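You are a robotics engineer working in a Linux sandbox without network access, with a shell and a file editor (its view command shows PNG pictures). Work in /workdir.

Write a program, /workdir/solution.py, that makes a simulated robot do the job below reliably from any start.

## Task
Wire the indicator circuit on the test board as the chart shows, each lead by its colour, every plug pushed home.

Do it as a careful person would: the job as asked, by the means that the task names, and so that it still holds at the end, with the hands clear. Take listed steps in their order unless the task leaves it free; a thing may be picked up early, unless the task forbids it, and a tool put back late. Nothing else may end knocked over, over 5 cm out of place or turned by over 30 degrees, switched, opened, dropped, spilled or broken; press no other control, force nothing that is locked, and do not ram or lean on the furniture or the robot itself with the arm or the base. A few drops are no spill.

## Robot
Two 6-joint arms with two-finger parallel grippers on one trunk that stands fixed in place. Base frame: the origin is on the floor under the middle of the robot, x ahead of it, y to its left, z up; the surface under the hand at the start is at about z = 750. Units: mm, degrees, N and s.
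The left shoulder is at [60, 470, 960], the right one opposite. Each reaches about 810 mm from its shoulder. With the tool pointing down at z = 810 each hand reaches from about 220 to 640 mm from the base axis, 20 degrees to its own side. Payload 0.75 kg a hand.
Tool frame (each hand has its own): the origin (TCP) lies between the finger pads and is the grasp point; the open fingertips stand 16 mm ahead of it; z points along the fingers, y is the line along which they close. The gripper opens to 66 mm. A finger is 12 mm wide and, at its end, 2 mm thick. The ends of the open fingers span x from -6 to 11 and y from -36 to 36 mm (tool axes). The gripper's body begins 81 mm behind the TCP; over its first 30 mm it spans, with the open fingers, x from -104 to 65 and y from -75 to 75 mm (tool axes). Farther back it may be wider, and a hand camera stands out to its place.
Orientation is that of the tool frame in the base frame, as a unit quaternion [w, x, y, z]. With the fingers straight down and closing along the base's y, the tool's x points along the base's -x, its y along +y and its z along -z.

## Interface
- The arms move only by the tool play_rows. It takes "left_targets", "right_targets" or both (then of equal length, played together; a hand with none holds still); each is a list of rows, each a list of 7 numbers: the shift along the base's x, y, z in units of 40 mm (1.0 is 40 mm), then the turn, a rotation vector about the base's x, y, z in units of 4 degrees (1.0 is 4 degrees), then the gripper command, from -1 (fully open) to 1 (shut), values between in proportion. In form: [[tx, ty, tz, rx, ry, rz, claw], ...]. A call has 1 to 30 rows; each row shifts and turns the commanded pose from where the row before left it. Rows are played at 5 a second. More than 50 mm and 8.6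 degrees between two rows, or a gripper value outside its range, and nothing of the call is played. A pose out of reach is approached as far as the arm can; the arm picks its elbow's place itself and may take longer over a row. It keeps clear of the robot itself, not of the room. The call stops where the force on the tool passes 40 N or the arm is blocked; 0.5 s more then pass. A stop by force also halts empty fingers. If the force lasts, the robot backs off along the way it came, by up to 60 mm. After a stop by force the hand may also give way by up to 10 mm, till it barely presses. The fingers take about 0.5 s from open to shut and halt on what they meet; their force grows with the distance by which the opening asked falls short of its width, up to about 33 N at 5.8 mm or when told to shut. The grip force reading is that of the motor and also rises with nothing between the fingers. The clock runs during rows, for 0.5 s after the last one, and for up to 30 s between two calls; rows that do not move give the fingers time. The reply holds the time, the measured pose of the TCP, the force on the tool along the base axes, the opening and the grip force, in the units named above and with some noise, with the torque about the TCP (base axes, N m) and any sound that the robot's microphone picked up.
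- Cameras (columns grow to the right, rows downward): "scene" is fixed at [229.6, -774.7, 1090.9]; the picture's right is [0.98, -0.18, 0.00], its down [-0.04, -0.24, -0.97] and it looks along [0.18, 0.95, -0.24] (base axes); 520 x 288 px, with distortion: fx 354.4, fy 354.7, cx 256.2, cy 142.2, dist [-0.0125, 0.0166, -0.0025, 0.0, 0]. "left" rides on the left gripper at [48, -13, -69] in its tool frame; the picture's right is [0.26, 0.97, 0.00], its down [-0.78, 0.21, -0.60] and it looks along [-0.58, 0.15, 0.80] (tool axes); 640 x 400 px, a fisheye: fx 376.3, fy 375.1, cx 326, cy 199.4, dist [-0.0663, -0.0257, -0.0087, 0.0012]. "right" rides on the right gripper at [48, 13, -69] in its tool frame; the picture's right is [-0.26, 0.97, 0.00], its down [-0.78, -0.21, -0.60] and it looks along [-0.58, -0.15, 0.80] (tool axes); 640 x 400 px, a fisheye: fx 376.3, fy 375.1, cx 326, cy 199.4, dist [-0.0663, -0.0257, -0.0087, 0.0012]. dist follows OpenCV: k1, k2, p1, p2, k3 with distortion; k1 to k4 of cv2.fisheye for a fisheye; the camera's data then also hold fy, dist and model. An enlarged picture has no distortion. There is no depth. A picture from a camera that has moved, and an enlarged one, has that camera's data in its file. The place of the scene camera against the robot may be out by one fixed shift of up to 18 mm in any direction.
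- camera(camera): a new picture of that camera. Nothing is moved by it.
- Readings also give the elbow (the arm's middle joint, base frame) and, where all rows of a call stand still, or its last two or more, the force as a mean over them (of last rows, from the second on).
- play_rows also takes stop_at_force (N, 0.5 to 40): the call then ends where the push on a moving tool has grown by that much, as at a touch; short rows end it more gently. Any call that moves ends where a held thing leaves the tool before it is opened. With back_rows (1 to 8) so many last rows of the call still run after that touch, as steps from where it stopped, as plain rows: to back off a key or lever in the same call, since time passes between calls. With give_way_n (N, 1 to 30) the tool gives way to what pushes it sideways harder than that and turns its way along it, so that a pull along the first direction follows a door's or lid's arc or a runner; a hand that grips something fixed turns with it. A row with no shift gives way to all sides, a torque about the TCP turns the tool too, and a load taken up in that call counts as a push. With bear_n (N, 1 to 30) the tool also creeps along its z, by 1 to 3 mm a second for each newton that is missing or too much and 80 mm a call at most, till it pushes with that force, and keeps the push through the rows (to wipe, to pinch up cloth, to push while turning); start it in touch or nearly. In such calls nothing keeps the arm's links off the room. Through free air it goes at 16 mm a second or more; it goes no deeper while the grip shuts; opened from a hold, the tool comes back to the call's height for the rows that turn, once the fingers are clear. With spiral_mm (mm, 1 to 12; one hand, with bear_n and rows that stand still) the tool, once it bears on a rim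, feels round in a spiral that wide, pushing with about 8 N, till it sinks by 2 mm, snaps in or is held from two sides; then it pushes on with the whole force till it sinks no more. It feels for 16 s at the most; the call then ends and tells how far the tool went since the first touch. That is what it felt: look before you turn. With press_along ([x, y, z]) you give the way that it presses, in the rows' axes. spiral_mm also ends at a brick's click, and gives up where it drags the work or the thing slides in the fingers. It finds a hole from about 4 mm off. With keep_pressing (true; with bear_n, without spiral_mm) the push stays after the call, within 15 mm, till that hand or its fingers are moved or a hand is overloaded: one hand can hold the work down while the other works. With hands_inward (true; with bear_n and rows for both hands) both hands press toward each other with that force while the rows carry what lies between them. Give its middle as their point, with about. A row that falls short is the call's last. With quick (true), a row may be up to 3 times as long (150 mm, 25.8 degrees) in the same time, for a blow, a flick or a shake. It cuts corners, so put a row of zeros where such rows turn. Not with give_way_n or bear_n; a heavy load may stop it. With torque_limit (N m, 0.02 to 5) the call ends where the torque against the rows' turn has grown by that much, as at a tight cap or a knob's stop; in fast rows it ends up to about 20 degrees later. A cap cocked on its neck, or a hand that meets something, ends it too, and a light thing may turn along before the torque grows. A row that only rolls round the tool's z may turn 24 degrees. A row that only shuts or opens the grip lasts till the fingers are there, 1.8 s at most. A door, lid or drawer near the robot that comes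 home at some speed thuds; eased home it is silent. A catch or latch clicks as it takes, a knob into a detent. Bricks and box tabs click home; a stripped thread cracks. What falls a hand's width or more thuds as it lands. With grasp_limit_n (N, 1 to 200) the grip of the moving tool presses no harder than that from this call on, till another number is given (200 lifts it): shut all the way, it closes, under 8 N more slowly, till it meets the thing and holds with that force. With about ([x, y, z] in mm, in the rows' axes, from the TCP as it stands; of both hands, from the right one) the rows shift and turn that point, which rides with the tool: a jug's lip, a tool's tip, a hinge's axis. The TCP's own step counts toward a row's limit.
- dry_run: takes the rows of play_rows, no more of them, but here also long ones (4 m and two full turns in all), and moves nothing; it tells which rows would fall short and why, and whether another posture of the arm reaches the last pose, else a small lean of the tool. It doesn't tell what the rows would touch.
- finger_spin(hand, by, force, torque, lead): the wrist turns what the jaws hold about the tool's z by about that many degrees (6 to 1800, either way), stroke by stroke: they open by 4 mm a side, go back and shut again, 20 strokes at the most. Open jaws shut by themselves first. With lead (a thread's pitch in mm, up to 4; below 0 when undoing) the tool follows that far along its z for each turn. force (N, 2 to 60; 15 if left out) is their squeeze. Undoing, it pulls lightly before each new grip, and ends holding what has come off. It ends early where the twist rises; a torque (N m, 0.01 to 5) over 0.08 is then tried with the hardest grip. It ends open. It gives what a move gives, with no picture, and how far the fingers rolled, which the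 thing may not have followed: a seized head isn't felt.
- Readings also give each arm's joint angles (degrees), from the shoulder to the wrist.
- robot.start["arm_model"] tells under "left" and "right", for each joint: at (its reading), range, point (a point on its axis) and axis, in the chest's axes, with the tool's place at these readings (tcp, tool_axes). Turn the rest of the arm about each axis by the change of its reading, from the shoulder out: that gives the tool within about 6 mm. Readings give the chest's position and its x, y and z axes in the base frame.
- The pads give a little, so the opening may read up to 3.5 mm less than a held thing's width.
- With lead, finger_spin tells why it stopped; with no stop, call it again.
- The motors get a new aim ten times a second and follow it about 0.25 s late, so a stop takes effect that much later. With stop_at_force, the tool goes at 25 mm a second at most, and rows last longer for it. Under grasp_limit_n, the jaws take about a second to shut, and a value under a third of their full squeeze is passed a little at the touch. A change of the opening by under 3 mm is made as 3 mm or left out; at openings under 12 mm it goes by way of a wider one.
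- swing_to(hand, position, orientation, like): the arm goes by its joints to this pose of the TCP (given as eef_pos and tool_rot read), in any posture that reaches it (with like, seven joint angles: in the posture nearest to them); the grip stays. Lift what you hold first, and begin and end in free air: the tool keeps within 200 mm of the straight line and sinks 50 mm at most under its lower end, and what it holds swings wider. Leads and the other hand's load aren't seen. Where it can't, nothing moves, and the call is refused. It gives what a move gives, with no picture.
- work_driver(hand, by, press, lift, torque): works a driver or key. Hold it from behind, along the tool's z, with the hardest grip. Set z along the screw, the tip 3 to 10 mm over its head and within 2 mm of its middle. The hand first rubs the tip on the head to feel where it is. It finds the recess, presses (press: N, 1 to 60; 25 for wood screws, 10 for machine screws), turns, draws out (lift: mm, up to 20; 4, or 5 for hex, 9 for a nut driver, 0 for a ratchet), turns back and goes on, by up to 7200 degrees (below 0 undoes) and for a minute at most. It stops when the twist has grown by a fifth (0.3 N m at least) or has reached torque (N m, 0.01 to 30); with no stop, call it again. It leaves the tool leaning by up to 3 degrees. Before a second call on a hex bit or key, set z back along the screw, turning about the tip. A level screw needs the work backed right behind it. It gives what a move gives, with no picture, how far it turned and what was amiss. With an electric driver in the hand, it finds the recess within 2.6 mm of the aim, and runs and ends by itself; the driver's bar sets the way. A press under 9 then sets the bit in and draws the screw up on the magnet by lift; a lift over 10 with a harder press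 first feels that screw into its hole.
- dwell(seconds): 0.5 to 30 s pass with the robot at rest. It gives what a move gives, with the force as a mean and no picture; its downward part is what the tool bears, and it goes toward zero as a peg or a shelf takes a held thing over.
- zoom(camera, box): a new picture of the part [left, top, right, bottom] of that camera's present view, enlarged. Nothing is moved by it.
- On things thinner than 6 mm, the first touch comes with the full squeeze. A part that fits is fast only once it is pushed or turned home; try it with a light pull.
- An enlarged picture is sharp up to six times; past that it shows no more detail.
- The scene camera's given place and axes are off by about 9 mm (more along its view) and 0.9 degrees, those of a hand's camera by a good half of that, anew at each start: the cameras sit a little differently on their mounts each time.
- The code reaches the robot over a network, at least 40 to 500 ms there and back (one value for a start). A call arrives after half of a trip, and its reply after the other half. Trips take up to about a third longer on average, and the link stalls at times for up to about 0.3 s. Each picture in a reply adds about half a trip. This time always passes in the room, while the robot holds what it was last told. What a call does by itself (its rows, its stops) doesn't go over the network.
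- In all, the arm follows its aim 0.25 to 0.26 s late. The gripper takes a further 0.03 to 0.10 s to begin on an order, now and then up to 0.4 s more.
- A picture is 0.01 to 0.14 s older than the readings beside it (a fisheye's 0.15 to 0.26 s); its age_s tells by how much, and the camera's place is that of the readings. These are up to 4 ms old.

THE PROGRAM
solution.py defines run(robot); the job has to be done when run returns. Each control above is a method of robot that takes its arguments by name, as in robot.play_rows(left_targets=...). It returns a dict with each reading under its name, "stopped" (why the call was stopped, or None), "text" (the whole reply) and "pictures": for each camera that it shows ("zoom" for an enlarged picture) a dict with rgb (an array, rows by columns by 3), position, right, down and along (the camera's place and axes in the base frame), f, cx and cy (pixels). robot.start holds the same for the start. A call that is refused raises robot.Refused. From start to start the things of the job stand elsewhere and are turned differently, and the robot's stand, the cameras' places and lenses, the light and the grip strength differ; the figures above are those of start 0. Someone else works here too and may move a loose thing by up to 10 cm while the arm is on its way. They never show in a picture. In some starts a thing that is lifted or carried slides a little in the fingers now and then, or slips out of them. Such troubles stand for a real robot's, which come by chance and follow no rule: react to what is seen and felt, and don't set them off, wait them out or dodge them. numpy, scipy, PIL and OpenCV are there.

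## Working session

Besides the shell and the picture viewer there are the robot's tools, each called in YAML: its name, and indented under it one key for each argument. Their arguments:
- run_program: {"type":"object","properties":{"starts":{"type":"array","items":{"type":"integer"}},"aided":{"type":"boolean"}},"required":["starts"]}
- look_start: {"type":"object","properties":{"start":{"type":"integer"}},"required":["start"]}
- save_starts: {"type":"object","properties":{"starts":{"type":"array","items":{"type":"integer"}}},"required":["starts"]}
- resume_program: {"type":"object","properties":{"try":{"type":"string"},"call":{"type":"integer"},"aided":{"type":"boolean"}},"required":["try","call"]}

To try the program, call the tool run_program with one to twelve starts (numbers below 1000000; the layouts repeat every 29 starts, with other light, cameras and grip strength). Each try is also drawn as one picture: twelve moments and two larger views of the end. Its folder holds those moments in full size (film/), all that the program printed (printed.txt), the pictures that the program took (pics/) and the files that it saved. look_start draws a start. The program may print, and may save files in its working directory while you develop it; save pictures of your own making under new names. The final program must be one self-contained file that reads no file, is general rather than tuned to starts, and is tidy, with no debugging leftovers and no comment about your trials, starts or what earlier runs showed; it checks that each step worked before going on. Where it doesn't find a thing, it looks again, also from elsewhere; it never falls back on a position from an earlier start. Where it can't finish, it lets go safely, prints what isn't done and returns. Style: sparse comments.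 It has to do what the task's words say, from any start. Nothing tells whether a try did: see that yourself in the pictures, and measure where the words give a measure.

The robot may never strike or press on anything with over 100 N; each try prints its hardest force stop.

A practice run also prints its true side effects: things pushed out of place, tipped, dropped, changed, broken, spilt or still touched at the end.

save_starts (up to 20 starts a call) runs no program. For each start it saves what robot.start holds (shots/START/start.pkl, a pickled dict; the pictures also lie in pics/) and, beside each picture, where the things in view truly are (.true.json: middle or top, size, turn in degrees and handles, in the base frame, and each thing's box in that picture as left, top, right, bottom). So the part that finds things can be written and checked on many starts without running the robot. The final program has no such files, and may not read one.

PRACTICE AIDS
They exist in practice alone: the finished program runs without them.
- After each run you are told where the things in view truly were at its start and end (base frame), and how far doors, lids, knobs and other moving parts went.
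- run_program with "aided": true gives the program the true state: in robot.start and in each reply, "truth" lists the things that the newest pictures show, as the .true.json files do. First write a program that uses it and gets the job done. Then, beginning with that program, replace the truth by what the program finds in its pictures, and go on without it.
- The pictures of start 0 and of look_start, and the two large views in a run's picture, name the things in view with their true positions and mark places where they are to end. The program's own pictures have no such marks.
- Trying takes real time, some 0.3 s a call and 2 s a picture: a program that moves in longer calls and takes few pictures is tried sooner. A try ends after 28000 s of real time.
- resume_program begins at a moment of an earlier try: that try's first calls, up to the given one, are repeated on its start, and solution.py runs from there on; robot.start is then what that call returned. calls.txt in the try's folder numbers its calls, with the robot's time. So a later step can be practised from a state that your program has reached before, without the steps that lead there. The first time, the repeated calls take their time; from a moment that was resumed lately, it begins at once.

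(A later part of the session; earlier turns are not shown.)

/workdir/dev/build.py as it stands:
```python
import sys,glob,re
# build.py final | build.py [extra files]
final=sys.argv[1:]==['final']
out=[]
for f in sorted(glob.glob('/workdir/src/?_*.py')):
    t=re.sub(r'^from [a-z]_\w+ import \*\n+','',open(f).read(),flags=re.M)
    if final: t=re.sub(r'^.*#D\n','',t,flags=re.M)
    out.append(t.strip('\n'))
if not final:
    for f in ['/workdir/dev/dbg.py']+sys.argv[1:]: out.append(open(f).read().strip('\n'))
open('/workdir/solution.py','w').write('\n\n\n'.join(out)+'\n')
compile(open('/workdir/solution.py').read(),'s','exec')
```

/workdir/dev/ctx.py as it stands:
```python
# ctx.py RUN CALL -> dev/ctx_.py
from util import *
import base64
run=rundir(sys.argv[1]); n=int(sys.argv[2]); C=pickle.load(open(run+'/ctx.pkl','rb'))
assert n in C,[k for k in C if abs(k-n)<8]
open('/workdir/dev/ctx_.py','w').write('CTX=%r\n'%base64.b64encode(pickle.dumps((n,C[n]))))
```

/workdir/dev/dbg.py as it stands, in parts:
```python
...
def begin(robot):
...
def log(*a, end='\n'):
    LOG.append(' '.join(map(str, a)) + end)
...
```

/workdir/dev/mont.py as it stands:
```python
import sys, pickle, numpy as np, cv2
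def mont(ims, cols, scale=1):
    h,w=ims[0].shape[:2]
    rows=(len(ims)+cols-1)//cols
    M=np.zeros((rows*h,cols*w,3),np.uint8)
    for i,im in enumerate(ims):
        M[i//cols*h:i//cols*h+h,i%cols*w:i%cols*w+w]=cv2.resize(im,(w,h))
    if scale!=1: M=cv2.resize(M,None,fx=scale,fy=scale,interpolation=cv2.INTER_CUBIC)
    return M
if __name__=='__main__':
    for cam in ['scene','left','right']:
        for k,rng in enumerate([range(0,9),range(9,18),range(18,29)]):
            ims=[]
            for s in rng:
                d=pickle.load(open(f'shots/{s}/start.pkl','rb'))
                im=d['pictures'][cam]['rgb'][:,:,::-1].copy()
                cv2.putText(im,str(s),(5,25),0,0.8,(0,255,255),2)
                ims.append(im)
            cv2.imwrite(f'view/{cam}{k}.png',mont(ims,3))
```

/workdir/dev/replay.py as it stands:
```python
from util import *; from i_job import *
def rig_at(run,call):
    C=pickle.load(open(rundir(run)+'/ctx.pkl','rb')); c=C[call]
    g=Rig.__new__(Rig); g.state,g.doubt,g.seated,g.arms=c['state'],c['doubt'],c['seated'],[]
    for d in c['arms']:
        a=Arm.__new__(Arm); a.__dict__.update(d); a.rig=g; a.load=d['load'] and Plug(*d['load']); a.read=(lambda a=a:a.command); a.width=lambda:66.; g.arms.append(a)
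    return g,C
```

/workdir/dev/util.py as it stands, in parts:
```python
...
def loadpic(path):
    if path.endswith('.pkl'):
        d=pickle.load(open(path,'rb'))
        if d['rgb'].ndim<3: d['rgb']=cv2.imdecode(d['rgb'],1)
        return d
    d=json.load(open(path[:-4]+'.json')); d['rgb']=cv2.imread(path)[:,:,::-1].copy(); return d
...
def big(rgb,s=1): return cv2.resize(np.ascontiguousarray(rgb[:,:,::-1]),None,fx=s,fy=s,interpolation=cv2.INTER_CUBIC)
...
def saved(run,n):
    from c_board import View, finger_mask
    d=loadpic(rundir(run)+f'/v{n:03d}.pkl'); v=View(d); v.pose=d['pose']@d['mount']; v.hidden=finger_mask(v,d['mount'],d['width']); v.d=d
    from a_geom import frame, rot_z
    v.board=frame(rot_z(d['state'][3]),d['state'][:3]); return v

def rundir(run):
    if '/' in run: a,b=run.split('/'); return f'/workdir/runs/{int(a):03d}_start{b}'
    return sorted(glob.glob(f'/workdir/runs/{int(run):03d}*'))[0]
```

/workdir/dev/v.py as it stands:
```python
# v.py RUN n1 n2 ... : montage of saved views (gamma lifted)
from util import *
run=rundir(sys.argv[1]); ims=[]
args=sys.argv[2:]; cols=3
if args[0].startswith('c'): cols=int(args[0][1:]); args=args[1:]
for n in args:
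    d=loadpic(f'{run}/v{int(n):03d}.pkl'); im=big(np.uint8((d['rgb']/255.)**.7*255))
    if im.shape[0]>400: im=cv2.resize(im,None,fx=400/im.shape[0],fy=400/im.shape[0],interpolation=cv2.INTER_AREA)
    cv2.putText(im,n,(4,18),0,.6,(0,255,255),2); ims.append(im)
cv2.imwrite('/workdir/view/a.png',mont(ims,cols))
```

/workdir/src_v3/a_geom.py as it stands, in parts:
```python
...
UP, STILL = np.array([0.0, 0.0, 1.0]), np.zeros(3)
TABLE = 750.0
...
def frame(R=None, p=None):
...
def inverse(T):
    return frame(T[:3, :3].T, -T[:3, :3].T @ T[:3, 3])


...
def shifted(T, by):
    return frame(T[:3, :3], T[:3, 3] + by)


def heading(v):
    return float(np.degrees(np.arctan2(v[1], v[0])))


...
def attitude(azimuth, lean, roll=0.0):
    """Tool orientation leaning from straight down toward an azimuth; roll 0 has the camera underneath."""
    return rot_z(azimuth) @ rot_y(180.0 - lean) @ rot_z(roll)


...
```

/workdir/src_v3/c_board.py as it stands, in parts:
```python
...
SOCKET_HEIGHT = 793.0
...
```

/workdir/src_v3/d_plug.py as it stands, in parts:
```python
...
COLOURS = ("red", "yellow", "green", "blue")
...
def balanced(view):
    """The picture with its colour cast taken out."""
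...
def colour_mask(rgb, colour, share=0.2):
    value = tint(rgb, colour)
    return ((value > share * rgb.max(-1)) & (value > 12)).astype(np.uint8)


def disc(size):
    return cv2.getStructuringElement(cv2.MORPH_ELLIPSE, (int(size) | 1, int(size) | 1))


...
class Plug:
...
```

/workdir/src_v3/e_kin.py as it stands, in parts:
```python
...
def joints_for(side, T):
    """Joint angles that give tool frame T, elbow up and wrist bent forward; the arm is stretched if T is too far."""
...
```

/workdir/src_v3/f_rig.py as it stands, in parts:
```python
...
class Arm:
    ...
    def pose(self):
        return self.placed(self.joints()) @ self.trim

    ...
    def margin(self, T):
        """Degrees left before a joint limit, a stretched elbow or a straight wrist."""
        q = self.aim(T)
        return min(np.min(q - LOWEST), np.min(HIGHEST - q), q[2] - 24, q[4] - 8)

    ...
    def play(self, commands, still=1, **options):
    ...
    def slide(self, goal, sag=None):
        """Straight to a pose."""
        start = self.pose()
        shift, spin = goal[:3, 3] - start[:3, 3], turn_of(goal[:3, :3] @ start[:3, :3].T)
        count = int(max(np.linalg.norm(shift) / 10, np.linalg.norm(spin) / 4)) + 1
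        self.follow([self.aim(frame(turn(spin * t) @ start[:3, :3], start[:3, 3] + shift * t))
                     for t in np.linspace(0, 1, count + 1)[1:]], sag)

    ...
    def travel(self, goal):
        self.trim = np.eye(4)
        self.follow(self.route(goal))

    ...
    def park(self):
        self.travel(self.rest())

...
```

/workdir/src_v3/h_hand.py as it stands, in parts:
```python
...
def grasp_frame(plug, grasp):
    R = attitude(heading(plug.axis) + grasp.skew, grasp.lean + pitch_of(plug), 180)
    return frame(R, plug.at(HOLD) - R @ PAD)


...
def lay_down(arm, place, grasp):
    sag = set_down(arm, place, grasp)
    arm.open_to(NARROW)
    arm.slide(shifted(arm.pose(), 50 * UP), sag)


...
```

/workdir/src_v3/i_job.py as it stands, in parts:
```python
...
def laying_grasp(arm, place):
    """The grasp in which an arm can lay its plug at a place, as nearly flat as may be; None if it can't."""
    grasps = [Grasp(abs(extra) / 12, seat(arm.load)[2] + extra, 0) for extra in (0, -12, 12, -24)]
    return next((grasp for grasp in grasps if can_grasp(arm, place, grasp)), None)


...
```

```bash
cd /workdir/dev && cat > t_r.py <<'E'
from replay import *
g,C=rig_at('32/19',430)
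for k in range(388,434):
    if k in C: print(k,C[k]['n'],[(a['name'][0],a['command'][:3,3].round().tolist(),joints_for(a['side'],a['command']).round().tolist()) for a in C[k]['arms'] if a['name']=='left'])
for n in range(C[389]['n'],C[434]['n']+3):
    d=loadpic(rundir('32/19')+f'/v{n:03d}.pkl'); print(n,d['arm'],d['read'][:3,3].round(),joints_for(-1 if d['arm']=='left' else 1,d['read']).round())
E
python3 t_r.py | awk '!s[substr($0,9)]++' | cut -c1-150
```

```text
389 109 [('l', [450.0, 79.0, 936.0], [52.0, 19.0, 112.0, -123.0, 22.0, 156.0])]
390 109 [('l', [185.0, -110.0, 937.0], [59.0, 51.0, 61.0, 76.0, 81.0, -47.0])]
392 109 [('l', [345.0, 93.0, 809.0], [55.0, 39.0, 81.0, -6.0, 67.0, 18.0])]
393 109 [('l', [343.0, 95.0, 806.0], [55.0, 39.0, 81.0, -6.0, 67.0, 17.0])]
394 109 [('l', [343.0, 94.0, 803.0], [55.0, 40.0, 81.0, -6.0, 67.0, 17.0])]
395 109 [('l', [346.0, 95.0, 801.0], [55.0, 40.0, 81.0, -6.0, 66.0, 17.0])]
396 109 [('l', [347.0, 95.0, 799.0], [55.0, 40.0, 81.0, -6.0, 66.0, 17.0])]
397 109 [('l', [348.0, 94.0, 797.0], [55.0, 40.0, 81.0, -5.0, 65.0, 17.0])]
398 109 [('l', [349.0, 94.0, 795.0], [54.0, 41.0, 81.0, -5.0, 65.0, 16.0])]
399 109 [('l', [350.0, 94.0, 793.0], [54.0, 41.0, 81.0, -5.0, 65.0, 16.0])]
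400 109 [('l', [350.0, 94.0, 791.0], [54.0, 41.0, 81.0, -5.0, 64.0, 16.0])]
401 109 [('l', [350.0, 94.0, 789.0], [54.0, 41.0, 81.0, -5.0, 64.0, 16.0])]
402 109 [('l', [350.0, 94.0, 787.0], [54.0, 41.0, 81.0, -5.0, 64.0, 16.0])]
403 109 [('l', [349.0, 94.0, 785.0], [54.0, 42.0, 81.0, -5.0, 64.0, 16.0])]
404 109 [('l', [349.0, 93.0, 782.0], [55.0, 42.0, 81.0, -5.0, 64.0, 16.0])]
405 109 [('l', [349.0, 92.0, 780.0], [55.0, 42.0, 81.0, -5.0, 63.0, 16.0])]
407 109 [('l', [350.0, 111.0, 834.0], [53.0, 36.0, 81.0, -5.0, 72.0, 21.0])]
409 109 [('l', [351.0, 113.0, 861.0], [53.0, 34.0, 80.0, -6.0, 75.0, 22.0])]
410 109 [('l', [309.0, 346.0, 1096.0], [40.0, -17.0, 104.0, -19.0, 93.0, 54.0])]
412 109 [('l', [317.0, 118.0, 891.0], [53.0, 20.0, 96.0, 3.0, 62.0, 142.0])]
414 110 [('l', [267.0, 296.0, 1113.0], [25.0, -13.0, 97.0, 22.0, 103.0, 18.0])]
419 111 [('l', [308.0, 298.0, 1087.0], [46.0, -16.0, 104.0, -17.0, 86.0, 49.0])]
422 112 [('l', [295.0, 326.0, 1047.0], [45.0, -10.0, 106.0, -18.0, 95.0, 55.0])]
431 115 [('l', [272.0, 85.0, 738.0], [47.0, 43.0, 98.0, 43.0, 52.0, 82.0])]
432 115 [('l', [244.0, 113.0, 762.0], [49.0, 29.0, 123.0, 69.0, 30.0, 47.0])]
433 115 [('l', [243.0, 114.0, 790.0], [49.0, 24.0, 124.0, 63.0, 32.0, 54.0])]
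109 left [423. 103. 890.] [  45.   20.  123.  175.   26. -157.]
110 left [287. 131. 890.] [ 63.  10. 113. -19.  46. 159.]
111 right [ 379. -363.  958.] [  7.  -2. 115.  21.  67.  92.]
112 right [ 391. -266.  959.] [ 22.   3. 108.  22.  62. 105.]
113 right [ 390. -165.  958.] [ 35.  12.  97.  20.  60. 119.]
114 right [389. -62. 959.] [ 45.  24.  79.  17.  62. 131.]
115 right [390.  43. 960.] [ 53.  43.  46.  13.  73. 143.]
116 left [336.  90. 953.] [ 48.  13.  96.  16.  54. 131.]
117 left [333.  93. 814.] [ 40.  30. 107.  57.  43.  68.]
```

```bash
cd /workdir/dev && cat x8.py cap.py; grep -E '^(==|held)' ../runs/032_start19/log.txt | head -14; grep -E '^(==|held)' ../runs/032_start15/log.txt | head -6; cat > t_r.py <<'E'
from replay import *
g,C=rig_at('32/15',53)
for arm in g.arms:
  for az in (90,60,30,0,-30,-60,-90):
    print(arm.name,az,end=': ')
    for lean in (0,20,38,60,80):
        print(lean,[int(arm.margin(frame(attitude(az,lean,180),[340,y,1170]))) for y in (-150,0,150)],end=' ')
    print()
E
python3 t_r.py
```

```text
PAR = dict(ramp=.05, still=1, gain=1.); TRACE = []
def run(robot):
    rig = begin(robot); rig.state[0] = 523; rig.state[1] = -30
    for a in rig.arms: a.park()
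    load = gripped(38); out = []; rng = np.random.default_rng(0)
    arm = rig.arms[0]; arm.shut()
    T = plugging_frame(load, np.array([523, -60, SOCKET_HEIGHT + 90]), 8, 0)
    arm.travel(T); q0 = joints_for(1, arm.command) - SLACK * arm.drift
    def go(qs, tag, still=1, **o):
        arm.play([chain(1, q)[2] for q in qs], still, **o); out.append((tag, qs[-1] - q0, arm.joints() - q0, rig.reply['t'], arm.read(), rig.reply['right_joint angles']))
    go([q0], 'init'); E = np.eye(6)
    for name in ('roll', 'big', 'plain', 'stop'):
        for j, step, n in ((4, .06, 7), (3, .12, 7)):
            for k in [*range(1, n + 1), *range(n - 1, -n - 1, -1), *range(-n + 1, 1)]:
                q = q0 + E[j] * step * k
                pre = dict(roll=[q + 4 * E[5]], big=[q + 3 * E[j]] * 2, plain=[], stop=[])[name]
                go(pre + [q], (name, j), 2, **(dict(stop_at_force=30) if name == 'stop' else {}))
    pickle.dump(out, open('out.pkl', 'wb'))
CAP = 900
== blue [467. 266. 757.] 86 2 left 7.5 34
== blue [467. 265. 759.] 85 2 left 13.4 43
held 21 11.1 [-3.  -2.4 36. ] 0.92 63
== blue [ 433. -127.  761.] -48 7 right 0.1 100
held 37 11.1 [-1.6  4.5 65.1] 0.9 124
== regrip blue [ 418. -191.  756.] -98 124
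held 40 11.1 [-1.9 -2.1 39.7] 0.91 143
== green [461.  89. 757.] 74 3 right 2.8 166
== green [ 371. -255.  752.] -102 1 right 21.7 181
held 56 11.1 [-1.8 -3.2 34.9] 0.95 201
== red [ 349. -164.  746.] -91 4 right 0.4 279
held 83 10.8 [-1.8 -3.2 35.4] 0.95 302
== red [346. 169. 753.] 110 0 left 0.2 336
held 97 10.8 [-1.8 -2.9 36.3] 0.94 355
== blue [413. 173. 759.] 98 7 left 24.6 34
held 19 10.8 [-1.4 -2.1 36.4] 0.92 53
== put down blue left [383. 186. 756.] 103 1.0 53
== red [ 384. -225.  748.] -104 4 right 33.0 65
held 24 10.8 [-2.8 -2.4 36.4] 0.76 88
== put down red right [ 360. -274.  756.] -106 2.5 88Traceback (most recent call last):
  File "/workdir/dev/t_r.py", line 2, in <module>
    g,C=rig_at('32/15',53)
        ~~~~~~^^^^^^^^^^^^
  File "/workdir/dev/replay.py", line 3, in rig_at
    C=pickle.load(open(rundir(run)+'/ctx.pkl','rb')); c=C[call]
                                                        ~^^^^^^
KeyError: 53
```

```bash
cd /workdir/dev && sed -i 's/,53)/,52)/' t_r.py && python3 t_r.py
```

```text
right 90: 0 [6, -12, -12] 20 [30, -12, -12] 38 [47, 23, -12] 60 [57, 44, -12] 80 [55, 35, 26] 
right 60: 0 [6, -12, -12] 20 [8, -12, -12] 38 [12, -3, -12] 60 [26, -3, 3] 80 [10, -7, 4] 
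right 30: 0 [5, -12, -12] 20 [14, -12, -12] 38 [21, 22, -12] 60 [34, 44, -12] 80 [25, 35, 14] 
right 0: 0 [5, -12, -12] 20 [26, -12, -12] 38 [40, -12, -12] 60 [51, 23, -12] 80 [51, 41, -12] 
right -30: 0 [4, -12, -12] 20 [12, -12, -12] 38 [18, -12, -12] 60 [22, -12, -12] 80 [21, -12, -12] 
right -60: 0 [4, -12, -12] 20 [-6, -12, -12] 38 [-10, -12, -12] 60 [-6, -12, -13] 80 [-4, -12, -12] 
right -90: 0 [4, -12, -12] 20 [-18, -13, -12] 38 [-25, -24, -22] 60 [-28, -32, -33] 80 [-23, -30, -34] 
left 90: 0 [-12, -12, 4] 20 [-12, -15, -19] 38 [-23, -25, -26] 60 [-35, -33, -29] 80 [-36, -32, -25] 
left 60: 0 [-12, -12, 3] 20 [-12, -12, -7] 38 [-12, -13, -10] 60 [-15, -13, -7] 80 [-13, -12, -5] 
left 30: 0 [-12, -12, 3] 20 [-12, -12, 10] 38 [-12, -12, 16] 60 [-12, -12, 20] 80 [-12, -12, 20] 
left 0: 0 [-12, -12, 2] 20 [-12, -12, 24] 38 [-12, -12, 38] 60 [-12, 23, 49] 80 [-12, 41, 50] 
left -30: 0 [-12, -12, 2] 20 [-12, -12, 17] 38 [-12, 21, 23] 60 [-12, 46, 36] 80 [14, 36, 26] 
left -60: 0 [-12, -12, 2] 20 [-12, -12, 6] 38 [-12, -5, 10] 60 [5, -4, 25] 80 [7, -5, 13] 
left -90: 0 [-12, -12, 3] 20 [-12, -12, 27] 38 [-12, 21, 44] 60 [-12, 47, 57] 80 [29, 38, 58] 
```

```bash
cd /workdir/dev && cat > x9.py <<'E'
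def shot(rig, tag):
    r = rig.robot.camera(camera='scene'); cv2.imwrite(f's_{tag}.png', np.asarray(r['pictures']['scene']['rgb'])[:, :, ::-1])
    th = r['truth']; th = th['things'] if isinstance(th, dict) else th
    print(tag, [(t['name'][0], [int(v) for v in t['centre']]) for t in th if t['name'].endswith('plug') and t['name'][0] in WHO])
WHO = 'rgby'
def run(robot):
    rig = begin(robot); arm = next(a for a in rig.arms if a.load is not None); s = -arm.side
    y0 = rig.state[1]
    shot(rig, 0)
    arm.slide(shifted(arm.pose(), 100 * UP))
    top = next(T for y in range(-160, 200, 20) if arm.margin(T := frame(attitude(-25 * s, 70, 180), [400, y0 + s * y, 1170])) > 6)
    print(top[:3, 3])
    arm.travel(top); arm.play([], 5); shot(rig, 1)
    place = Plug([370, top[1, 3] + s * 380, 756], [0, s, 0]); g = laying_grasp(arm, place); T = grasp_frame(place, g)
    mid = frame(attitude(30 * s, 40, 180), [390, top[1, 3] + s * 170, 1020])
    arm.travel(mid); shot(rig, 2)
    lay_down(arm, place, g); arm.park(); shot(rig, 3)
E
python3 ctx.py 32/15 52 && cd .. && python3 dev/build.py dev/ctx_.py dev/x9.py
```

```text
(no output)
```

resume_program:
  try: "032_start15"
  call: 52
  aided: true

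```text
start 15: the program ran to its end; ended at 196 s after 18 calls; force stops 0; side effects: none; picture: runs/033_start15/film.png
truly, at the start (base frame, mm): red lead middle [442.0, -53.0, 753.0]; red plug middle [474.0, 124.0, 756.0], turned -10.0 degrees; red plug middle [385.0, -223.0, 756.0], turned -21.0 degrees; yellow lead middle [283.0, -1.0, 753.0]; yellow plug middle [273.0, 178.0, 756.0], turned 6.0 degrees; yellow plug middle [264.0, -180.0, 756.0], turned -9.0 degrees; blue lead middle [421.0, 1.0, 754.0]; blue plug middle [413.0, 180.0, 756.0], turned 15.0 degrees; blue plug middle [466.0, -174.0, 756.0], turned 5.0 degrees; green lead middle [347.0, -45.0, 753.0]; green plug middle [340.0, 135.0, 756.0], turned 7.0 degrees; green plug middle [325.0, -223.0, 756.0], turned -10.0 degrees
truly, at the end (base frame, mm): red lead middle [439.0, -51.0, 753.0]; red plug middle [474.0, 124.0, 756.0], turned -11.0 degrees; red plug middle [385.0, -223.0, 756.0], turned -17.0 degrees; yellow lead middle [283.0, -1.0, 753.0]; yellow plug middle [273.0, 178.0, 756.0], turned 10.0 degrees; yellow plug middle [264.0, -180.0, 756.0], turned -10.0 degrees; blue lead middle [325.0, 126.0, 753.0]; blue plug middle [369.0, 291.0, 756.0], turned 178.0 degrees; blue plug middle [345.0, -48.0, 757.0], turned 159.0 degrees; green lead middle [347.0, -45.0, 753.0]; green plug middle [340.0, 135.0, 756.0], turned 11.0 degrees; green plug middle [325.0, -223.0, 756.0], turned -11.0 degrees
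truly, parts that move: rear wheel turns from 0 (shut) to 360 (open) degrees: 0 at the start, 0 to 0 on the way, 0 at the end
0 [('r', [474, 124, 756]), ('r', [385, -223, 756]), ('y', [273, 178, 756]), ('y', [264, -180, 756]), ('b', [412, 181, 785]), ('b', [466, -174, 756]), ('g', [340, 135, 756]), ('g', [325, -223, 756])]
[ 400.    -94.97 1170.  ]
1 [('r', [474, 124, 756]), ('r', [385, -223, 756]), ('y', [273, 178, 756]), ('y', [264, -180, 756]), ('b', [414, -101, 1171]), ('b', [360, -65, 801]), ('g', [340, 135, 756]), ('g', [325, -223, 756])]
2 [('r', [474, 124, 756]), ('r', [385, -223, 756]), ('y', [273, 178, 756]), ('y', [264, -180, 756]), ('b', [400, 96, 1012]), ('b', [349, -46, 760]), ('g', [340, 135, 756]), ('g', [325, -223, 756])]
3 [('r', [474, 124, 756]), ('r', [385, -223, 756]), ('y', [273, 178, 756]), ('y', [264, -180, 756]), ('b', [369, 291, 756]), ('b', [345, -48, 757]), ('g', [340, 135, 756]), ('g', [325, -223, 756])]
```

```bash
cd /workdir && cat dev/m.py; python3 dev/m.py a 2 runs/033_start15/s_[0-3].png
```

```text
import sys, numpy as np, cv2
out=sys.argv[1]; cols=int(sys.argv[2]); fs=sys.argv[3:]
ims=[cv2.imread(f) for f in fs]
h=max(i.shape[0] for i in ims); w=max(i.shape[1] for i in ims)
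rows=(len(ims)+cols-1)//cols
M=np.zeros((rows*h,cols*w,3),np.uint8)
for k,im in enumerate(ims):
    im=im.copy(); cv2.putText(im,fs[k].split('/')[-1][:-4],(4,16),0,0.55,(0,255,255),1)
    M[k//cols*h:k//cols*h+im.shape[0],k%cols*w:k%cols*w+im.shape[1]]=im
if M.shape[1]>2000: M=cv2.resize(M,None,fx=2000/M.shape[1],fy=2000/M.shape[1],interpolation=cv2.INTER_AREA)
cv2.imwrite('/workdir/view/'+out+'.png',M)
```

View /workdir/view/a.png

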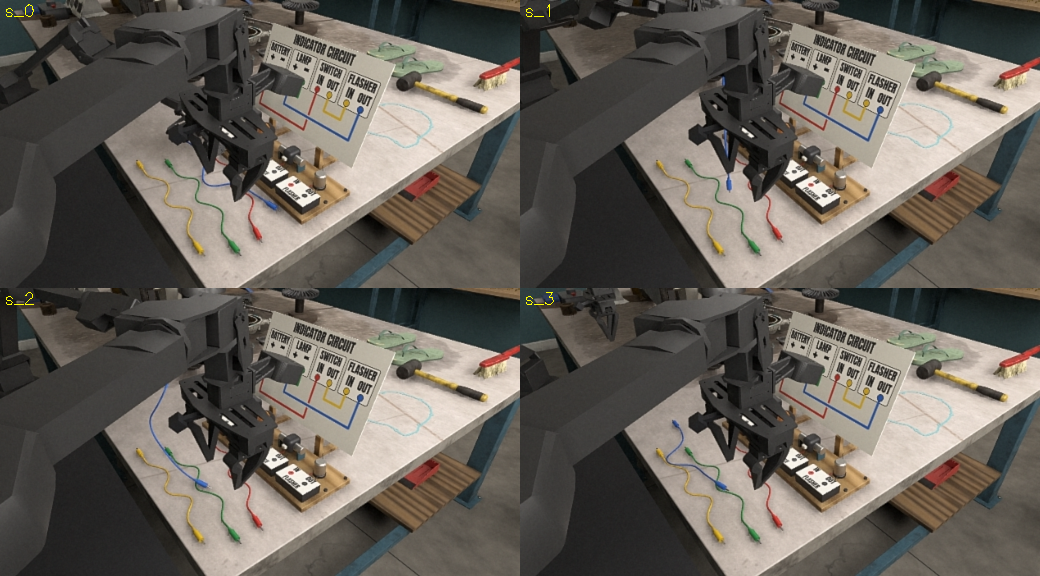

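```bash
cd /workdir/dev && python3 ctx.py 32/19 301 && cd .. && python3 dev/build.py dev/ctx_.py dev/x9.py
```

```text
(no output)
```

resume_program:
  try: "032_start19"
  call: 301
  aided: true

```text
start 19: the program ran to its end; ended at 676 s after 19 calls; force stops 1, the hardest at 50 N; side effects: none; picture: runs/034_start19/film.png
truly, at the start (base frame, mm): red lead middle [367.0, 6.0, 754.0]; red plug middle [355.0, 186.0, 756.0], turned -3.0 degrees; red plug middle [356.0, -172.0, 756.0], turned -5.0 degrees; yellow lead middle [364.0, 50.0, 753.0]; yellow plug middle [409.0, 222.0, 756.0], turned -13.0 degrees; yellow plug middle [290.0, -112.0, 756.0], turned -18.0 degrees; blue lead middle [448.0, 92.0, 753.0]; blue plug middle [473.0, 268.0, 756.0], turned 1.0 degrees; blue plug middle [445.0, -89.0, 756.0], turned 7.0 degrees; green lead middle [434.0, -86.0, 753.0]; green plug middle [466.0, 90.0, 756.0], turned -4.0 degrees; green plug middle [374.0, -256.0, 756.0], turned -22.0 degrees
truly, at the end (base frame, mm): red lead middle [369.0, -118.0, 753.0]; red plug middle [363.0, 60.0, 756.0], turned -12.0 degrees; red plug middle [370.0, -294.0, 757.0], turned 31.0 degrees; yellow lead middle [284.0, 107.0, 755.0]; yellow plug middle [393.0, 233.0, 756.0], turned 129.0 degrees; yellow plug middle [288.0, -56.0, 756.0], turned -167.0 degrees; blue lead middle [530.0, -83.0, 865.0]; blue plug middle [523.0, 50.0, 804.0], turned -20.0 degrees; blue plug middle [523.0, -222.0, 804.0], turned -103.0 degrees; green lead middle [510.0, 56.0, 815.0]; green plug middle [476.0, 153.0, 756.0], turned 0.0 degrees; green plug middle [523.0, 114.0, 810.0], turned 13.0 degrees
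truly, parts that move: rear wheel turns from 0 (shut) to 360 (open) degrees: 0 at the start, -4.6 to 0 on the way, -4.1 at the end
0 [('r', [355, 186, 756]), ('r', [353, -171, 791]), ('y', [409, 222, 756]), ('y', [289, -111, 756]), ('b', [523, 50, 804]), ('b', [523, -222, 804]), ('g', [476, 153, 756]), ('g', [523, 114, 810])]
[ 400.     91.03 1170.  ]
1 [('r', [364, 92, 807]), ('r', [416, 109, 1167]), ('y', [393, 233, 756]), ('y', [288, -56, 756]), ('b', [523, 50, 804]), ('b', [523, -222, 804]), ('g', [476, 153, 756]), ('g', [523, 114, 810])]
2 [('r', [356, 63, 757]), ('r', [405, -112, 1015]), ('y', [393, 233, 756]), ('y', [288, -56, 756]), ('b', [523, 50, 804]), ('b', [523, -222, 804]), ('g', [476, 153, 756]), ('g', [523, 114, 810])]
3 [('r', [363, 60, 756]), ('r', [370, -294, 757]), ('y', [393, 233, 756]), ('y', [288, -56, 756]), ('b', [523, 50, 804]), ('b', [523, -222, 804]), ('g', [476, 153, 756]), ('g', [523, 114, 810])]
```

```bash
cd /workdir/dev && grep -E '^(==|held)' ../runs/032_start5/log.txt | head -3; python3 ctx.py 32/5 47 && cd .. && python3 dev/build.py dev/ctx_.py dev/x9.py
```

```text
== red [ 457. -164.  751.] -89 4 right 5.5 30
held 17 11.1 [-2.6  0.7 20.1] 0.61 48
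== regrip red [ 382. -126.  756.] -88 48
```

resume_program:
  try: "032_start5"
  call: 47
  aided: true

```text
start 5: the program ran to its end; ended at 163 s after 18 calls; force stops 0; side effects: none; picture: runs/035_start5/film.png
truly, at the start (base frame, mm): red lead middle [454.0, 7.0, 754.0]; red plug middle [453.0, 190.0, 756.0], turned 2.0 degrees; red plug middle [456.0, -168.0, 756.0], turned 0.0 degrees; yellow lead middle [344.0, -8.0, 753.0]; yellow plug middle [374.0, 168.0, 756.0], turned -6.0 degrees; yellow plug middle [287.0, -178.0, 756.0], turned -20.0 degrees; blue lead middle [433.0, -79.0, 753.0]; blue plug middle [469.0, 95.0, 756.0], turned -4.0 degrees; blue plug middle [402.0, -256.0, 756.0], turned -17.0 degrees; green lead middle [342.0, -18.0, 754.0]; green plug middle [299.0, 160.0, 756.0], turned -177.0 degrees; green plug middle [357.0, -197.0, 756.0], turned -177.0 degrees
truly, at the end (base frame, mm): red lead middle [355.0, -120.0, 757.0]; red plug middle [367.0, 60.0, 757.0], turned -26.0 degrees; red plug middle [370.0, -293.0, 756.0], turned 11.0 degrees; yellow lead middle [344.0, -8.0, 753.0]; yellow plug middle [374.0, 168.0, 756.0], turned -2.0 degrees; yellow plug middle [287.0, -178.0, 756.0], turned -22.0 degrees; blue lead middle [416.0, -77.0, 753.0]; blue plug middle [427.0, 101.0, 756.0], turned 30.0 degrees; blue plug middle [402.0, -256.0, 756.0], turned -13.0 degrees; green lead middle [342.0, -18.0, 753.0]; green plug middle [299.0, 160.0, 756.0], turned -178.0 degrees; green plug middle [357.0, -197.0, 756.0], turned -151.0 degrees
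0 [('r', [452, 190, 756]), ('r', [457, -169, 788]), ('y', [374, 168, 756]), ('y', [287, -178, 756]), ('b', [469, 96, 756]), ('b', [403, -256, 756]), ('g', [299, 160, 756]), ('g', [357, -197, 756])]
[ 400.     93.78 1170.  ]
1 [('r', [385, 88, 807]), ('r', [414, 97, 1178]), ('y', [374, 168, 756]), ('y', [287, -178, 756]), ('b', [427, 101, 756]), ('b', [402, -256, 756]), ('g', [299, 160, 756]), ('g', [357, -197, 756])]
2 [('r', [366, 62, 758]), ('r', [398, -101, 1014]), ('y', [374, 168, 756]), ('y', [287, -178, 756]), ('b', [427, 101, 756]), ('b', [402, -256, 756]), ('g', [299, 160, 756]), ('g', [357, -197, 756])]
3 [('r', [367, 60, 757]), ('r', [370, -293, 756]), ('y', [374, 168, 756]), ('y', [287, -178, 756]), ('b', [427, 101, 756]), ('b', [402, -256, 756]), ('g', [299, 160, 756]), ('g', [357, -197, 756])]
```

```bash
cd /workdir/dev
cat > t_r.py <<'E'
from util import *; from i_job import *
L=pickle.load(open('L.pkl','rb'))
for s in L:
    o=[(c[0],p[:2].round().tolist(),round(heading(a))) for c,P in L[s]['plugs'].items() for p,a in P if p[0]>452]
    if o: print(s,round(L[s]['board'][1]),o)
E
python3 t_r.py; python3 v.py 32/19 c3 7 8 9 10 11 12
```

```text
2 49 [('r', [481.0, 375.0], 77)]
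5 -37 [('r', [453.0, 190.0], 90), ('r', [456.0, -168.0], -90), ('b', [469.0, 95.0], 80)]
7 -51 [('r', [494.0, 240.0], 73)]
8 -32 [('r', [472.0, 199.0], 90), ('r', [473.0, -159.0], -90), ('g', [457.0, 125.0], 72)]
10 -26 [('r', [453.0, 272.0], 80), ('b', [462.0, -72.0], -83)]
11 31 [('r', [454.0, 192.0], 90)]
13 -26 [('b', [466.0, 244.0], 85)]
14 61 [('b', [455.0, -24.0], -90)]
15 -11 [('r', [474.0, 124.0], 72), ('b', [466.0, -174.0], -83)]
17 -86 [('g', [470.0, -220.0], -83)]
19 -40 [('g', [466.0, 90.0], 75), ('b', [473.0, 268.0], 85)]
20 -32 [('b', [460.0, -164.0], -72)]
22 -114 [('r', [512.0, 137.0], 72), ('b', [470.0, 137.0], 90), ('b', [467.0, -221.0], -92)]
23 -30 [('b', [472.0, 117.0], 83)]
24 -124 [('b', [454.0, 63.0], 92), ('b', [475.0, -295.0], -88)]
25 -41 [('r', [456.0, 129.0], 88), ('b', [462.0, -118.0], -75)]
26 -86 [('g', [466.0, -271.0], -70)]
27 52 [('r', [476.0, 251.0], 85), ('r', [454.0, -106.0], -92)]
28 -80 [('y', [457.0, 73.0], 77)]
```

View /workdir/view/a.png

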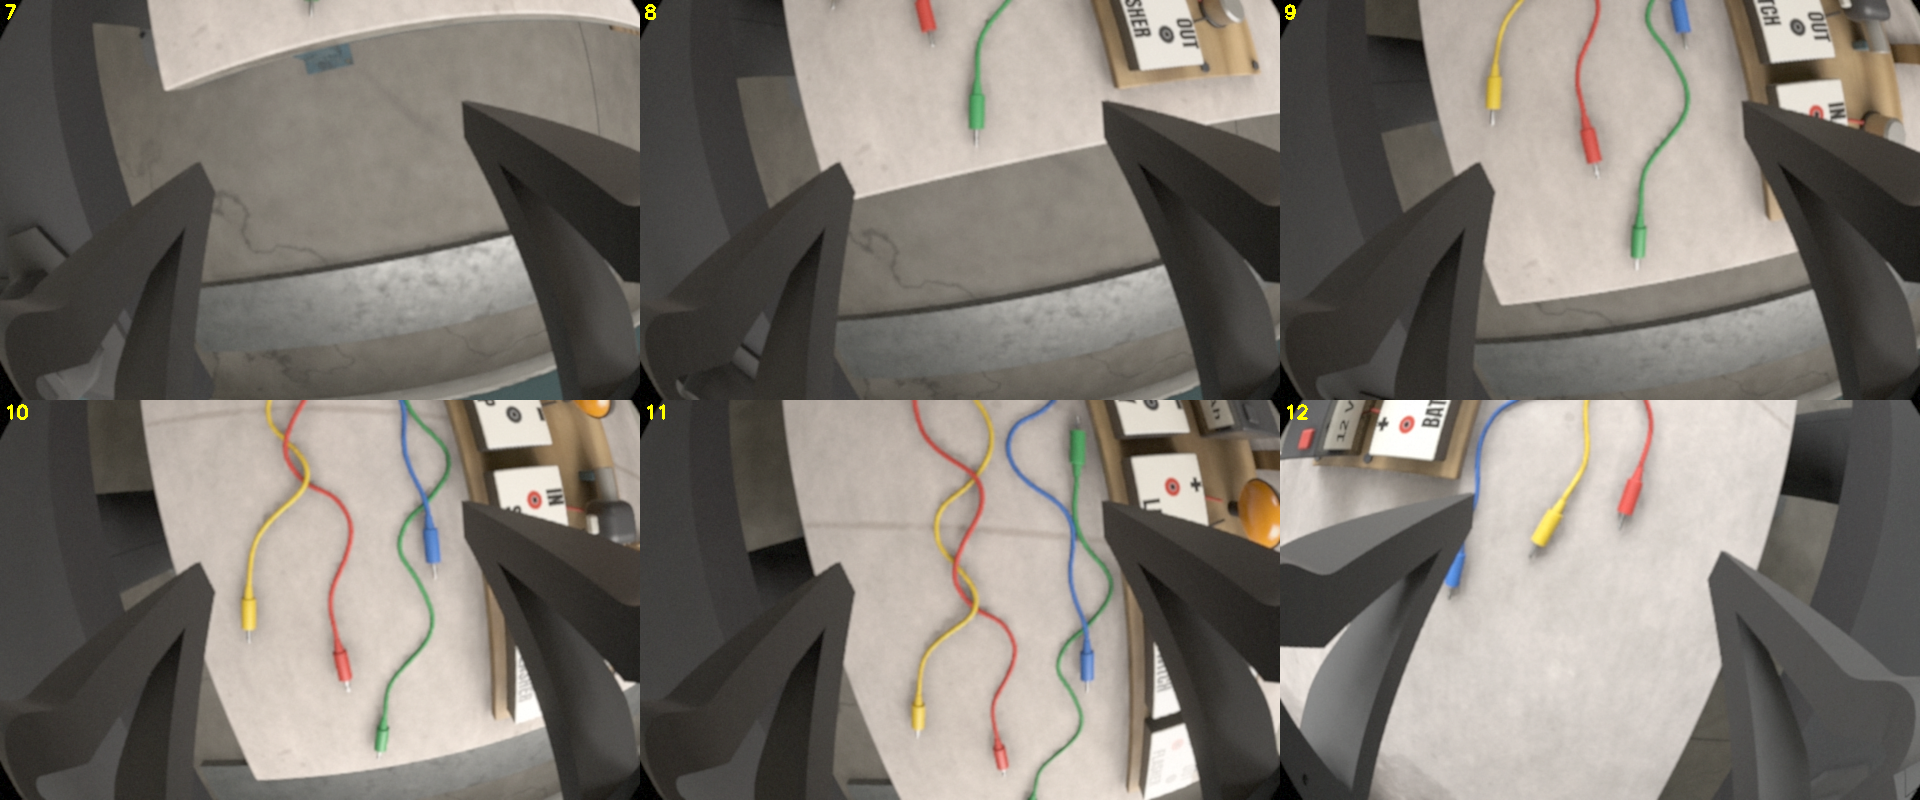

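```bash
cd /workdir/dev && cat > t_r.py <<'E'
from util import *; from i_job import *
def crossings(board, view):
    px = np.stack(np.meshgrid(*map(np.arange, view.size)), -1)[::4, ::4]
    T = inverse(board) @ view.pose
    rays = view.rays(px) @ T[:3, :3].T
    x = T[0, 3] + rays[..., 0] * (TABLE - SOCKET_HEIGHT - T[2, 3]) / np.minimum(rays[..., 2], -0.05)
    bench = cv2.resize(np.uint8((x < -40) & (x > -300)), tuple(view.size)) * (view.hidden < 0.5)
    rgb = balanced(view)
    masks = {colour: colour_mask(rgb, colour) * bench for colour in COLOURS}
    pairs = set()
    for lower, mask in masks.items():
        _, labels, stats, _ = cv2.connectedComponentsWithStats(mask)
        for upper in set(COLOURS) - {lower}:
            cut = cv2.dilate(cv2.morphologyEx(masks[upper], cv2.MORPH_OPEN, disc(3)), disc(7))
            pieces = [k for k in np.unique(labels * cut) if k and stats[k, cv2.CC_STAT_AREA] > 40]
            if len(pieces) > 1:
                pairs.add((lower, upper))
    return pairs
ims=[]
for s in (1,2,4,5,7,10,15,16,19,22,24,27):
    C=pickle.load(open(rundir(f'32/{s}')+'/ctx.pkl','rb'))
    first=int([l for l in open(rundir(f'32/{s}')+'/log.txt') if l[:2]=='=='][0].split()[-1])
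    last=max(c['n'] for k,c in C.items() if k<=first)+1
    from collections import Counter; cnt=Counter(); best=None
    for n in range(7,last+1):
        v=saved(f'32/{s}',n); p=crossings(v.board,v); cnt.update(f'{a[0]}<{b[0]}' for a,b in p)
        sc=sum(colour_mask(balanced(v),c).sum() for c in COLOURS)
        if best is None or sc>best[0]: best=sc,v
    print(s,dict(cnt)); im=big(best[1].rgb)[:,130:530].copy(); cv2.putText(im,f'{s} '+' '.join(cnt),(4,18),0,.6,(255,0,255),2); ims.append(im)
cv2.imwrite('/workdir/view/a.png',mont(ims,4))
E
python3 t_r.py
```

```text
1 {'y<g': 2}
2 {'b<r': 1}
4 {}
5 {'b<r': 2, 'y<g': 2, 'r<b': 2}
7 {'b<r': 2}
10 {'r<b': 1}
15 {'r<b': 2}
16 {'g<r': 1, 'r<g': 2}
19 {'y<r': 2, 'g<b': 2, 'r<y': 2}
22 {'b<r': 5, 'r<b': 1}
24 {'r<g': 2}
27 {'g<y': 2}
```

View /workdir/view/a.png

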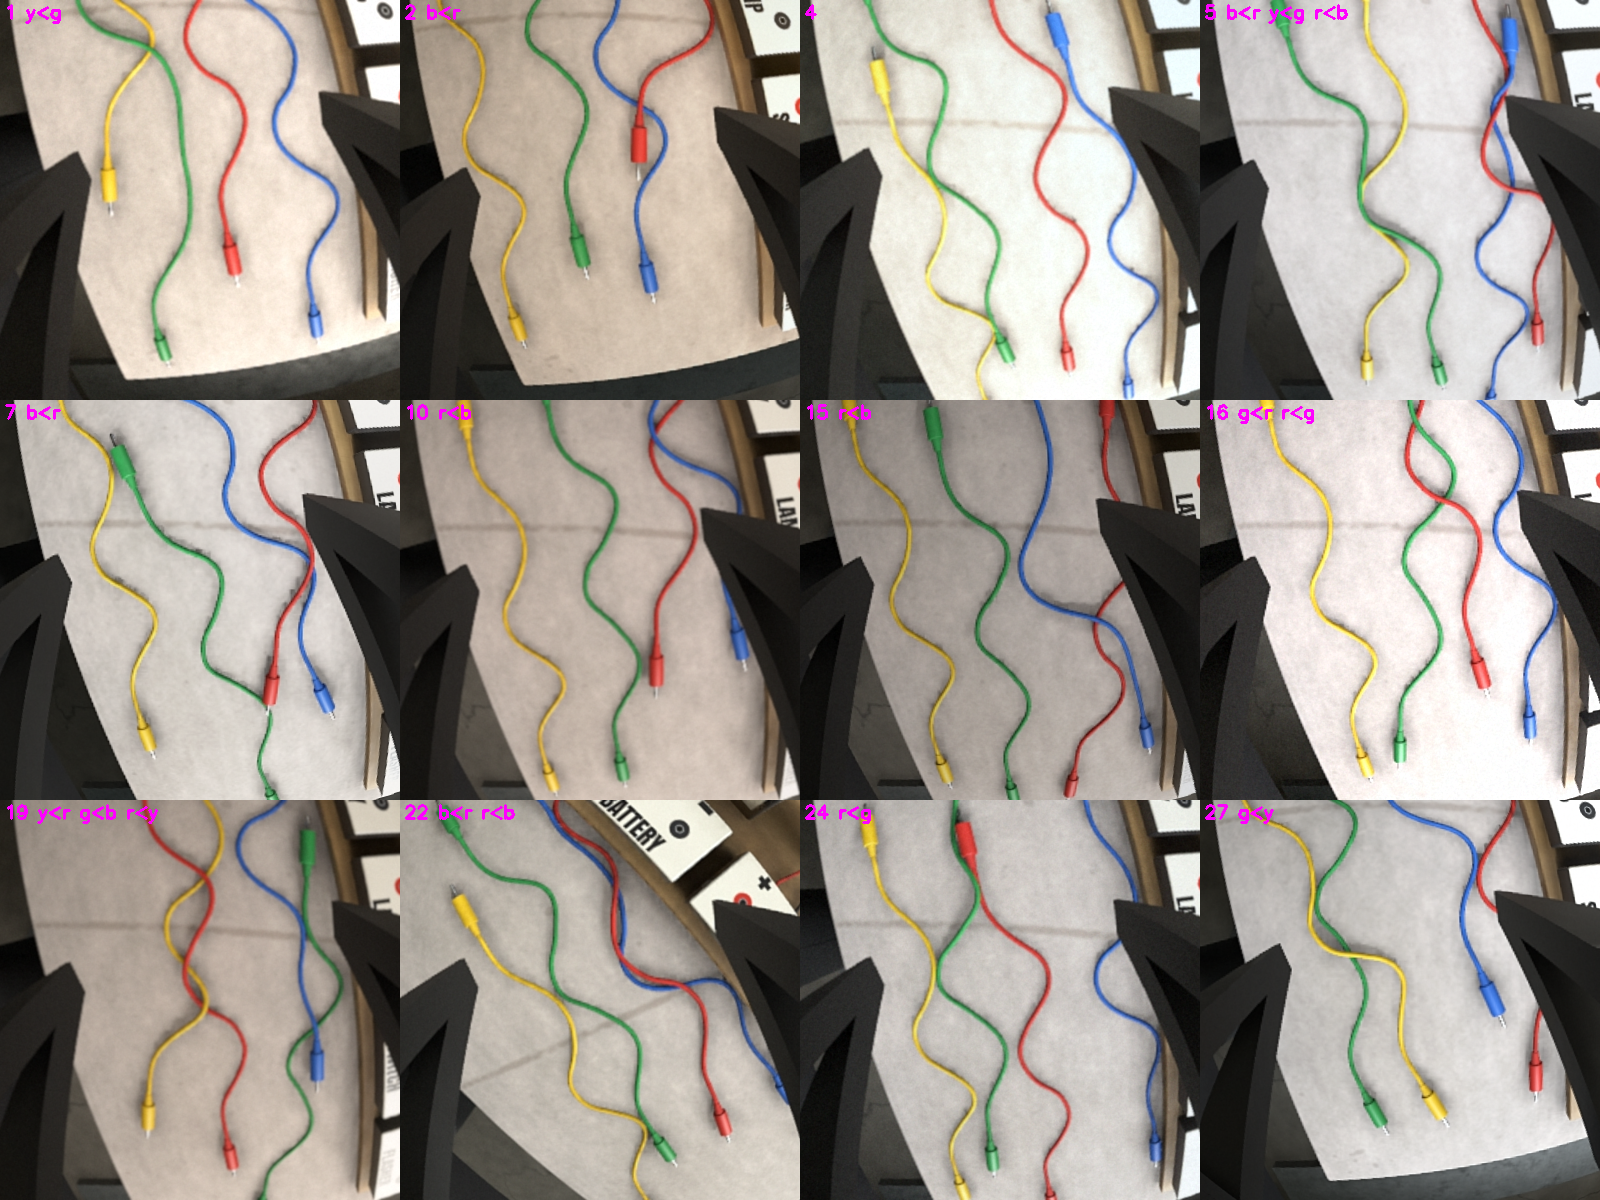

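```bash
cd /workdir/runs && for s in 2 4 7 10 16 22 24 27; do echo "--- $s"; grep -E '^(!!|load\?|== (put|regrip|unplug))' 032_start$s/log.txt | cut -c1-130 | head -14; done; grep -B22 -m1 '!! again' 032_start1/log.txt | cut -c1-220
```

```text
--- 2
== regrip red [421.  34. 756.] -99 102
== regrip blue [ 420. -105.  756.] -66 221
== regrip green [305. 357. 756.] 148 333
--- 4
!! again 109
== regrip blue [417.  13. 756.] 99 155
== regrip green [ 340. -168.  756.] -81 322
--- 7
== regrip red [420. 272. 756.] 86 52
== regrip blue [401.  11. 756.] 103 227
!! blue a blue plug is no longer where it was 243
== regrip green [321. 172. 756.] 140 378
load? 141 0.0 [ 8.1  3.8 30.2] 0.06
load? 142 0.0 [ 8.   3.9 29.7] 0.06
!! yellow a yellow plug is not properly in the fingers 497
--- 10
== put down blue left [298. -31. 756.] -160 5.4 106
== regrip blue [298. -91. 756.] -148 141
!! blue a blue plug is no longer where it was 157
== regrip blue [298. -91. 756.] -148 184
!! green a green plug is no longer where it was 363
== regrip green [ 419. -231.  756.] -86 406
!! green a green plug is no longer where it was 462
!! green a green plug is no longer where it was 475
== regrip green [320. 170. 756.] 140 591
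--- 16
== unplug green 254
== put down green left [ 323. -129.  756.] -114 5.8 280
--- 22
== put down blue left [363. 204. 756.] 103 2.6 73
== regrip red [322. 144. 756.] 102 106
!! yellow a yellow plug is no longer where it was 398
== regrip yellow [ 416. -318.  756.] -85 435
--- 24
== put down blue right [343. 145. 756.] 106 2.3 54
== put down blue left [303. 106. 756.] 143 4.7 153
== regrip green [343.  86. 756.] 118 371
--- 27
== put down red right [ 383. -168.  756.] -102 2.8 55
== put down red right [ 344. -169.  756.] -109 2.9 123
== regrip red [ 304. -169.  756.] -100 165
== unplug red 221
== put down red left [303. -49. 756.] -121 9.6 244
== regrip blue [403. -48. 756.] -80 408
== put down blue left [303. -29. 756.] -141 7.4 476
== regrip blue [ 424. -108.  756.] -66 510
!! green a green plug is no longer where it was 567
!! yellow a yellow plug is no longer where it was 685
grasp Grasp(cost=0.0, lean=38, skew=0)
touch [11.6  9.5  7.5  6.2  6.1  6.   6. ] [-6.5, 4.4, 15.5]
down [-0.02  0.81  2.03]
held 74 10.9 [-2.1 -1.7 37.5] 0.84 252
76 c256 tip [-70.3   9.1  10.2] mid [-69.    8.8] load [ 3.5  0.4 12.2] 55.7 0.75 302/429 ([455, -51, 828], 1)
   free [-1.8 -0.4 35.2] 0.8 kept 0.8
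78 c259 tip [-5.  -2.   9.3] mid [-5.  -1.9] load [ 3.6  0.3 12.2] 55.7 0.8 199/247 ([519, -62, 827], 4)
   free [-1.7 -0.2 34.4] 0.81 kept 0.81
80 c262 tip [-0.5 -0.4  8.4] mid [-0.4 -0.3] load [ 3.6  0.3 12.2] 55.7 0.81 205/234 ([523, -60, 826], 4)
   dab [2.1 0.9 3.6] [2.2 2.3 0.4] [2.3 2.3 0.4]
   read gap 14.3
82 c270 tip [1.7 1.6 0.3] mid [1.7 1.6] load [ 3.6  0.2 12.2] 55.7 0.81 240/274 ([525, -58, 818], 4)
   farther 0.9
   dab [0.4 2.7 0.9] [ 0.8  2.  -0.6] [ 0.8  2.  -0.6]
   dab [0.9 1.1 2. ] [ 0.8  1.  -0.7] [ 0.8  1.1 -0.8] [ 0.9  1.  -0.9] [ 1.   1.1 -0.9] [ 1.2  1.3 -1. ]
   dab [1.4 2.9 1. ] [ 1.8  2.6 -0.9] [ 1.9  2.6 -0.9] [ 1.9  2.6 -0.9] [ 2.1  2.8 -0.9] [ 2.1  2.7 -0.9]
   dab [1.1 1.3 1.9] [ 1.3  0.4 -0.8] [ 1.5  0.4 -1.2] [ 1.6  0.4 -1.2] [ 1.7  0.4 -1.2] [ 1.8  0.2 -1.3]
   read gap 12.5
84 c305 tip [ 1.6  1.9 -0.1] mid [2.4 2.5] load [ 2.5  0.5 12. ] 55.7 0.65 244/284 ([525, -58, 817], 8)
   dab [1.5 3.3 1.8] [1.9 1.9 0.2] [1.9 2.  0. ]
   dab [-0.1  0.6  3.8] [0.4 0.2 0.2] [0.6 0.3 0. ]
   dab [0.8 1.4 2.2] [0.5 1.2 0.4] [0.5 1.3 0.3]
!! again 322
```

```bash
cd /workdir/dev && python3 - <<'E'
from util import *
o=[]
for r,k in (('32/5',878),('32/10',362),('32/10',461),('32/10',474),('32/22',397),('32/27',566),('32/27',684),('32/7',242)):
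    C=pickle.load(open(rundir(r)+'/ctx.pkl','rb')); n=max(c['n'] for j,c in C.items() if j<=k)+1
    d=loadpic(rundir(r)+f'/v{n:03d}.pkl'); im=big(np.uint8((d['rgb']/255.)**.7*255)); im=cv2.resize(im,(480,300)); cv2.putText(im,f'{r} {n}',(4,18),0,.6,(0,255,255),2); o.append(im)
cv2.imwrite('/workdir/view/a.png',mont(o,4))
E
for x in "10 363" "10 462" "10 475" "22 398" "27 567" "27 685"; do set -- $x; grep -E '^(==|!!|plugs)' ../runs/032_start$1/log.txt | grep -B1 -A1 "was $2" | cut -c1-140; done
```

```text
== green [ 333. -178.  753.] -93 3 right 0.3 358
!! green a green plug is no longer where it was 363
plugs green [([443.0, -46.0, 761.0], -163, 0.98), ([393.0, 130.0, 758.0], 140, 0.8)]
== green [378. 121. 758.] 140 1 left 3.2 455
!! green a green plug is no longer where it was 462
plugs green [([377.0, 120.0, 760.0], 140, 1.0)]
== green [377. 120. 760.] 140 1 left 9.2 468
!! green a green plug is no longer where it was 475
plugs yellow [([276.0, 166.0, 747.0], 86, 1.0), ([254.0, -183.0, 748.0], -95, 0.98)]
== yellow [359.  81. 749.] 75 5 right 0.1 394
!! yellow a yellow plug is no longer where it was 398
plugs yellow [([444.0, -133.0, 749.0], -134, 0.97), ([384.0, 40.0, 752.0], -180, 0.93)]
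== green [ 308. -108.  752.] -80 1 left 0.3 562
!! green a green plug is no longer where it was 567
plugs green [([326.0, 159.0, 754.0], 92, 1.0), ([449.0, -182.0, 754.0], -69, 0.99)]
== yellow [ 361. -108.  745.] -73 5 left 1.3 681
!! yellow a yellow plug is no longer where it was 685
plugs yellow [([298.0, 242.0, 745.0], 156, 0.97), ([425.0, -50.0, 749.0], -117, 0.79)]
```

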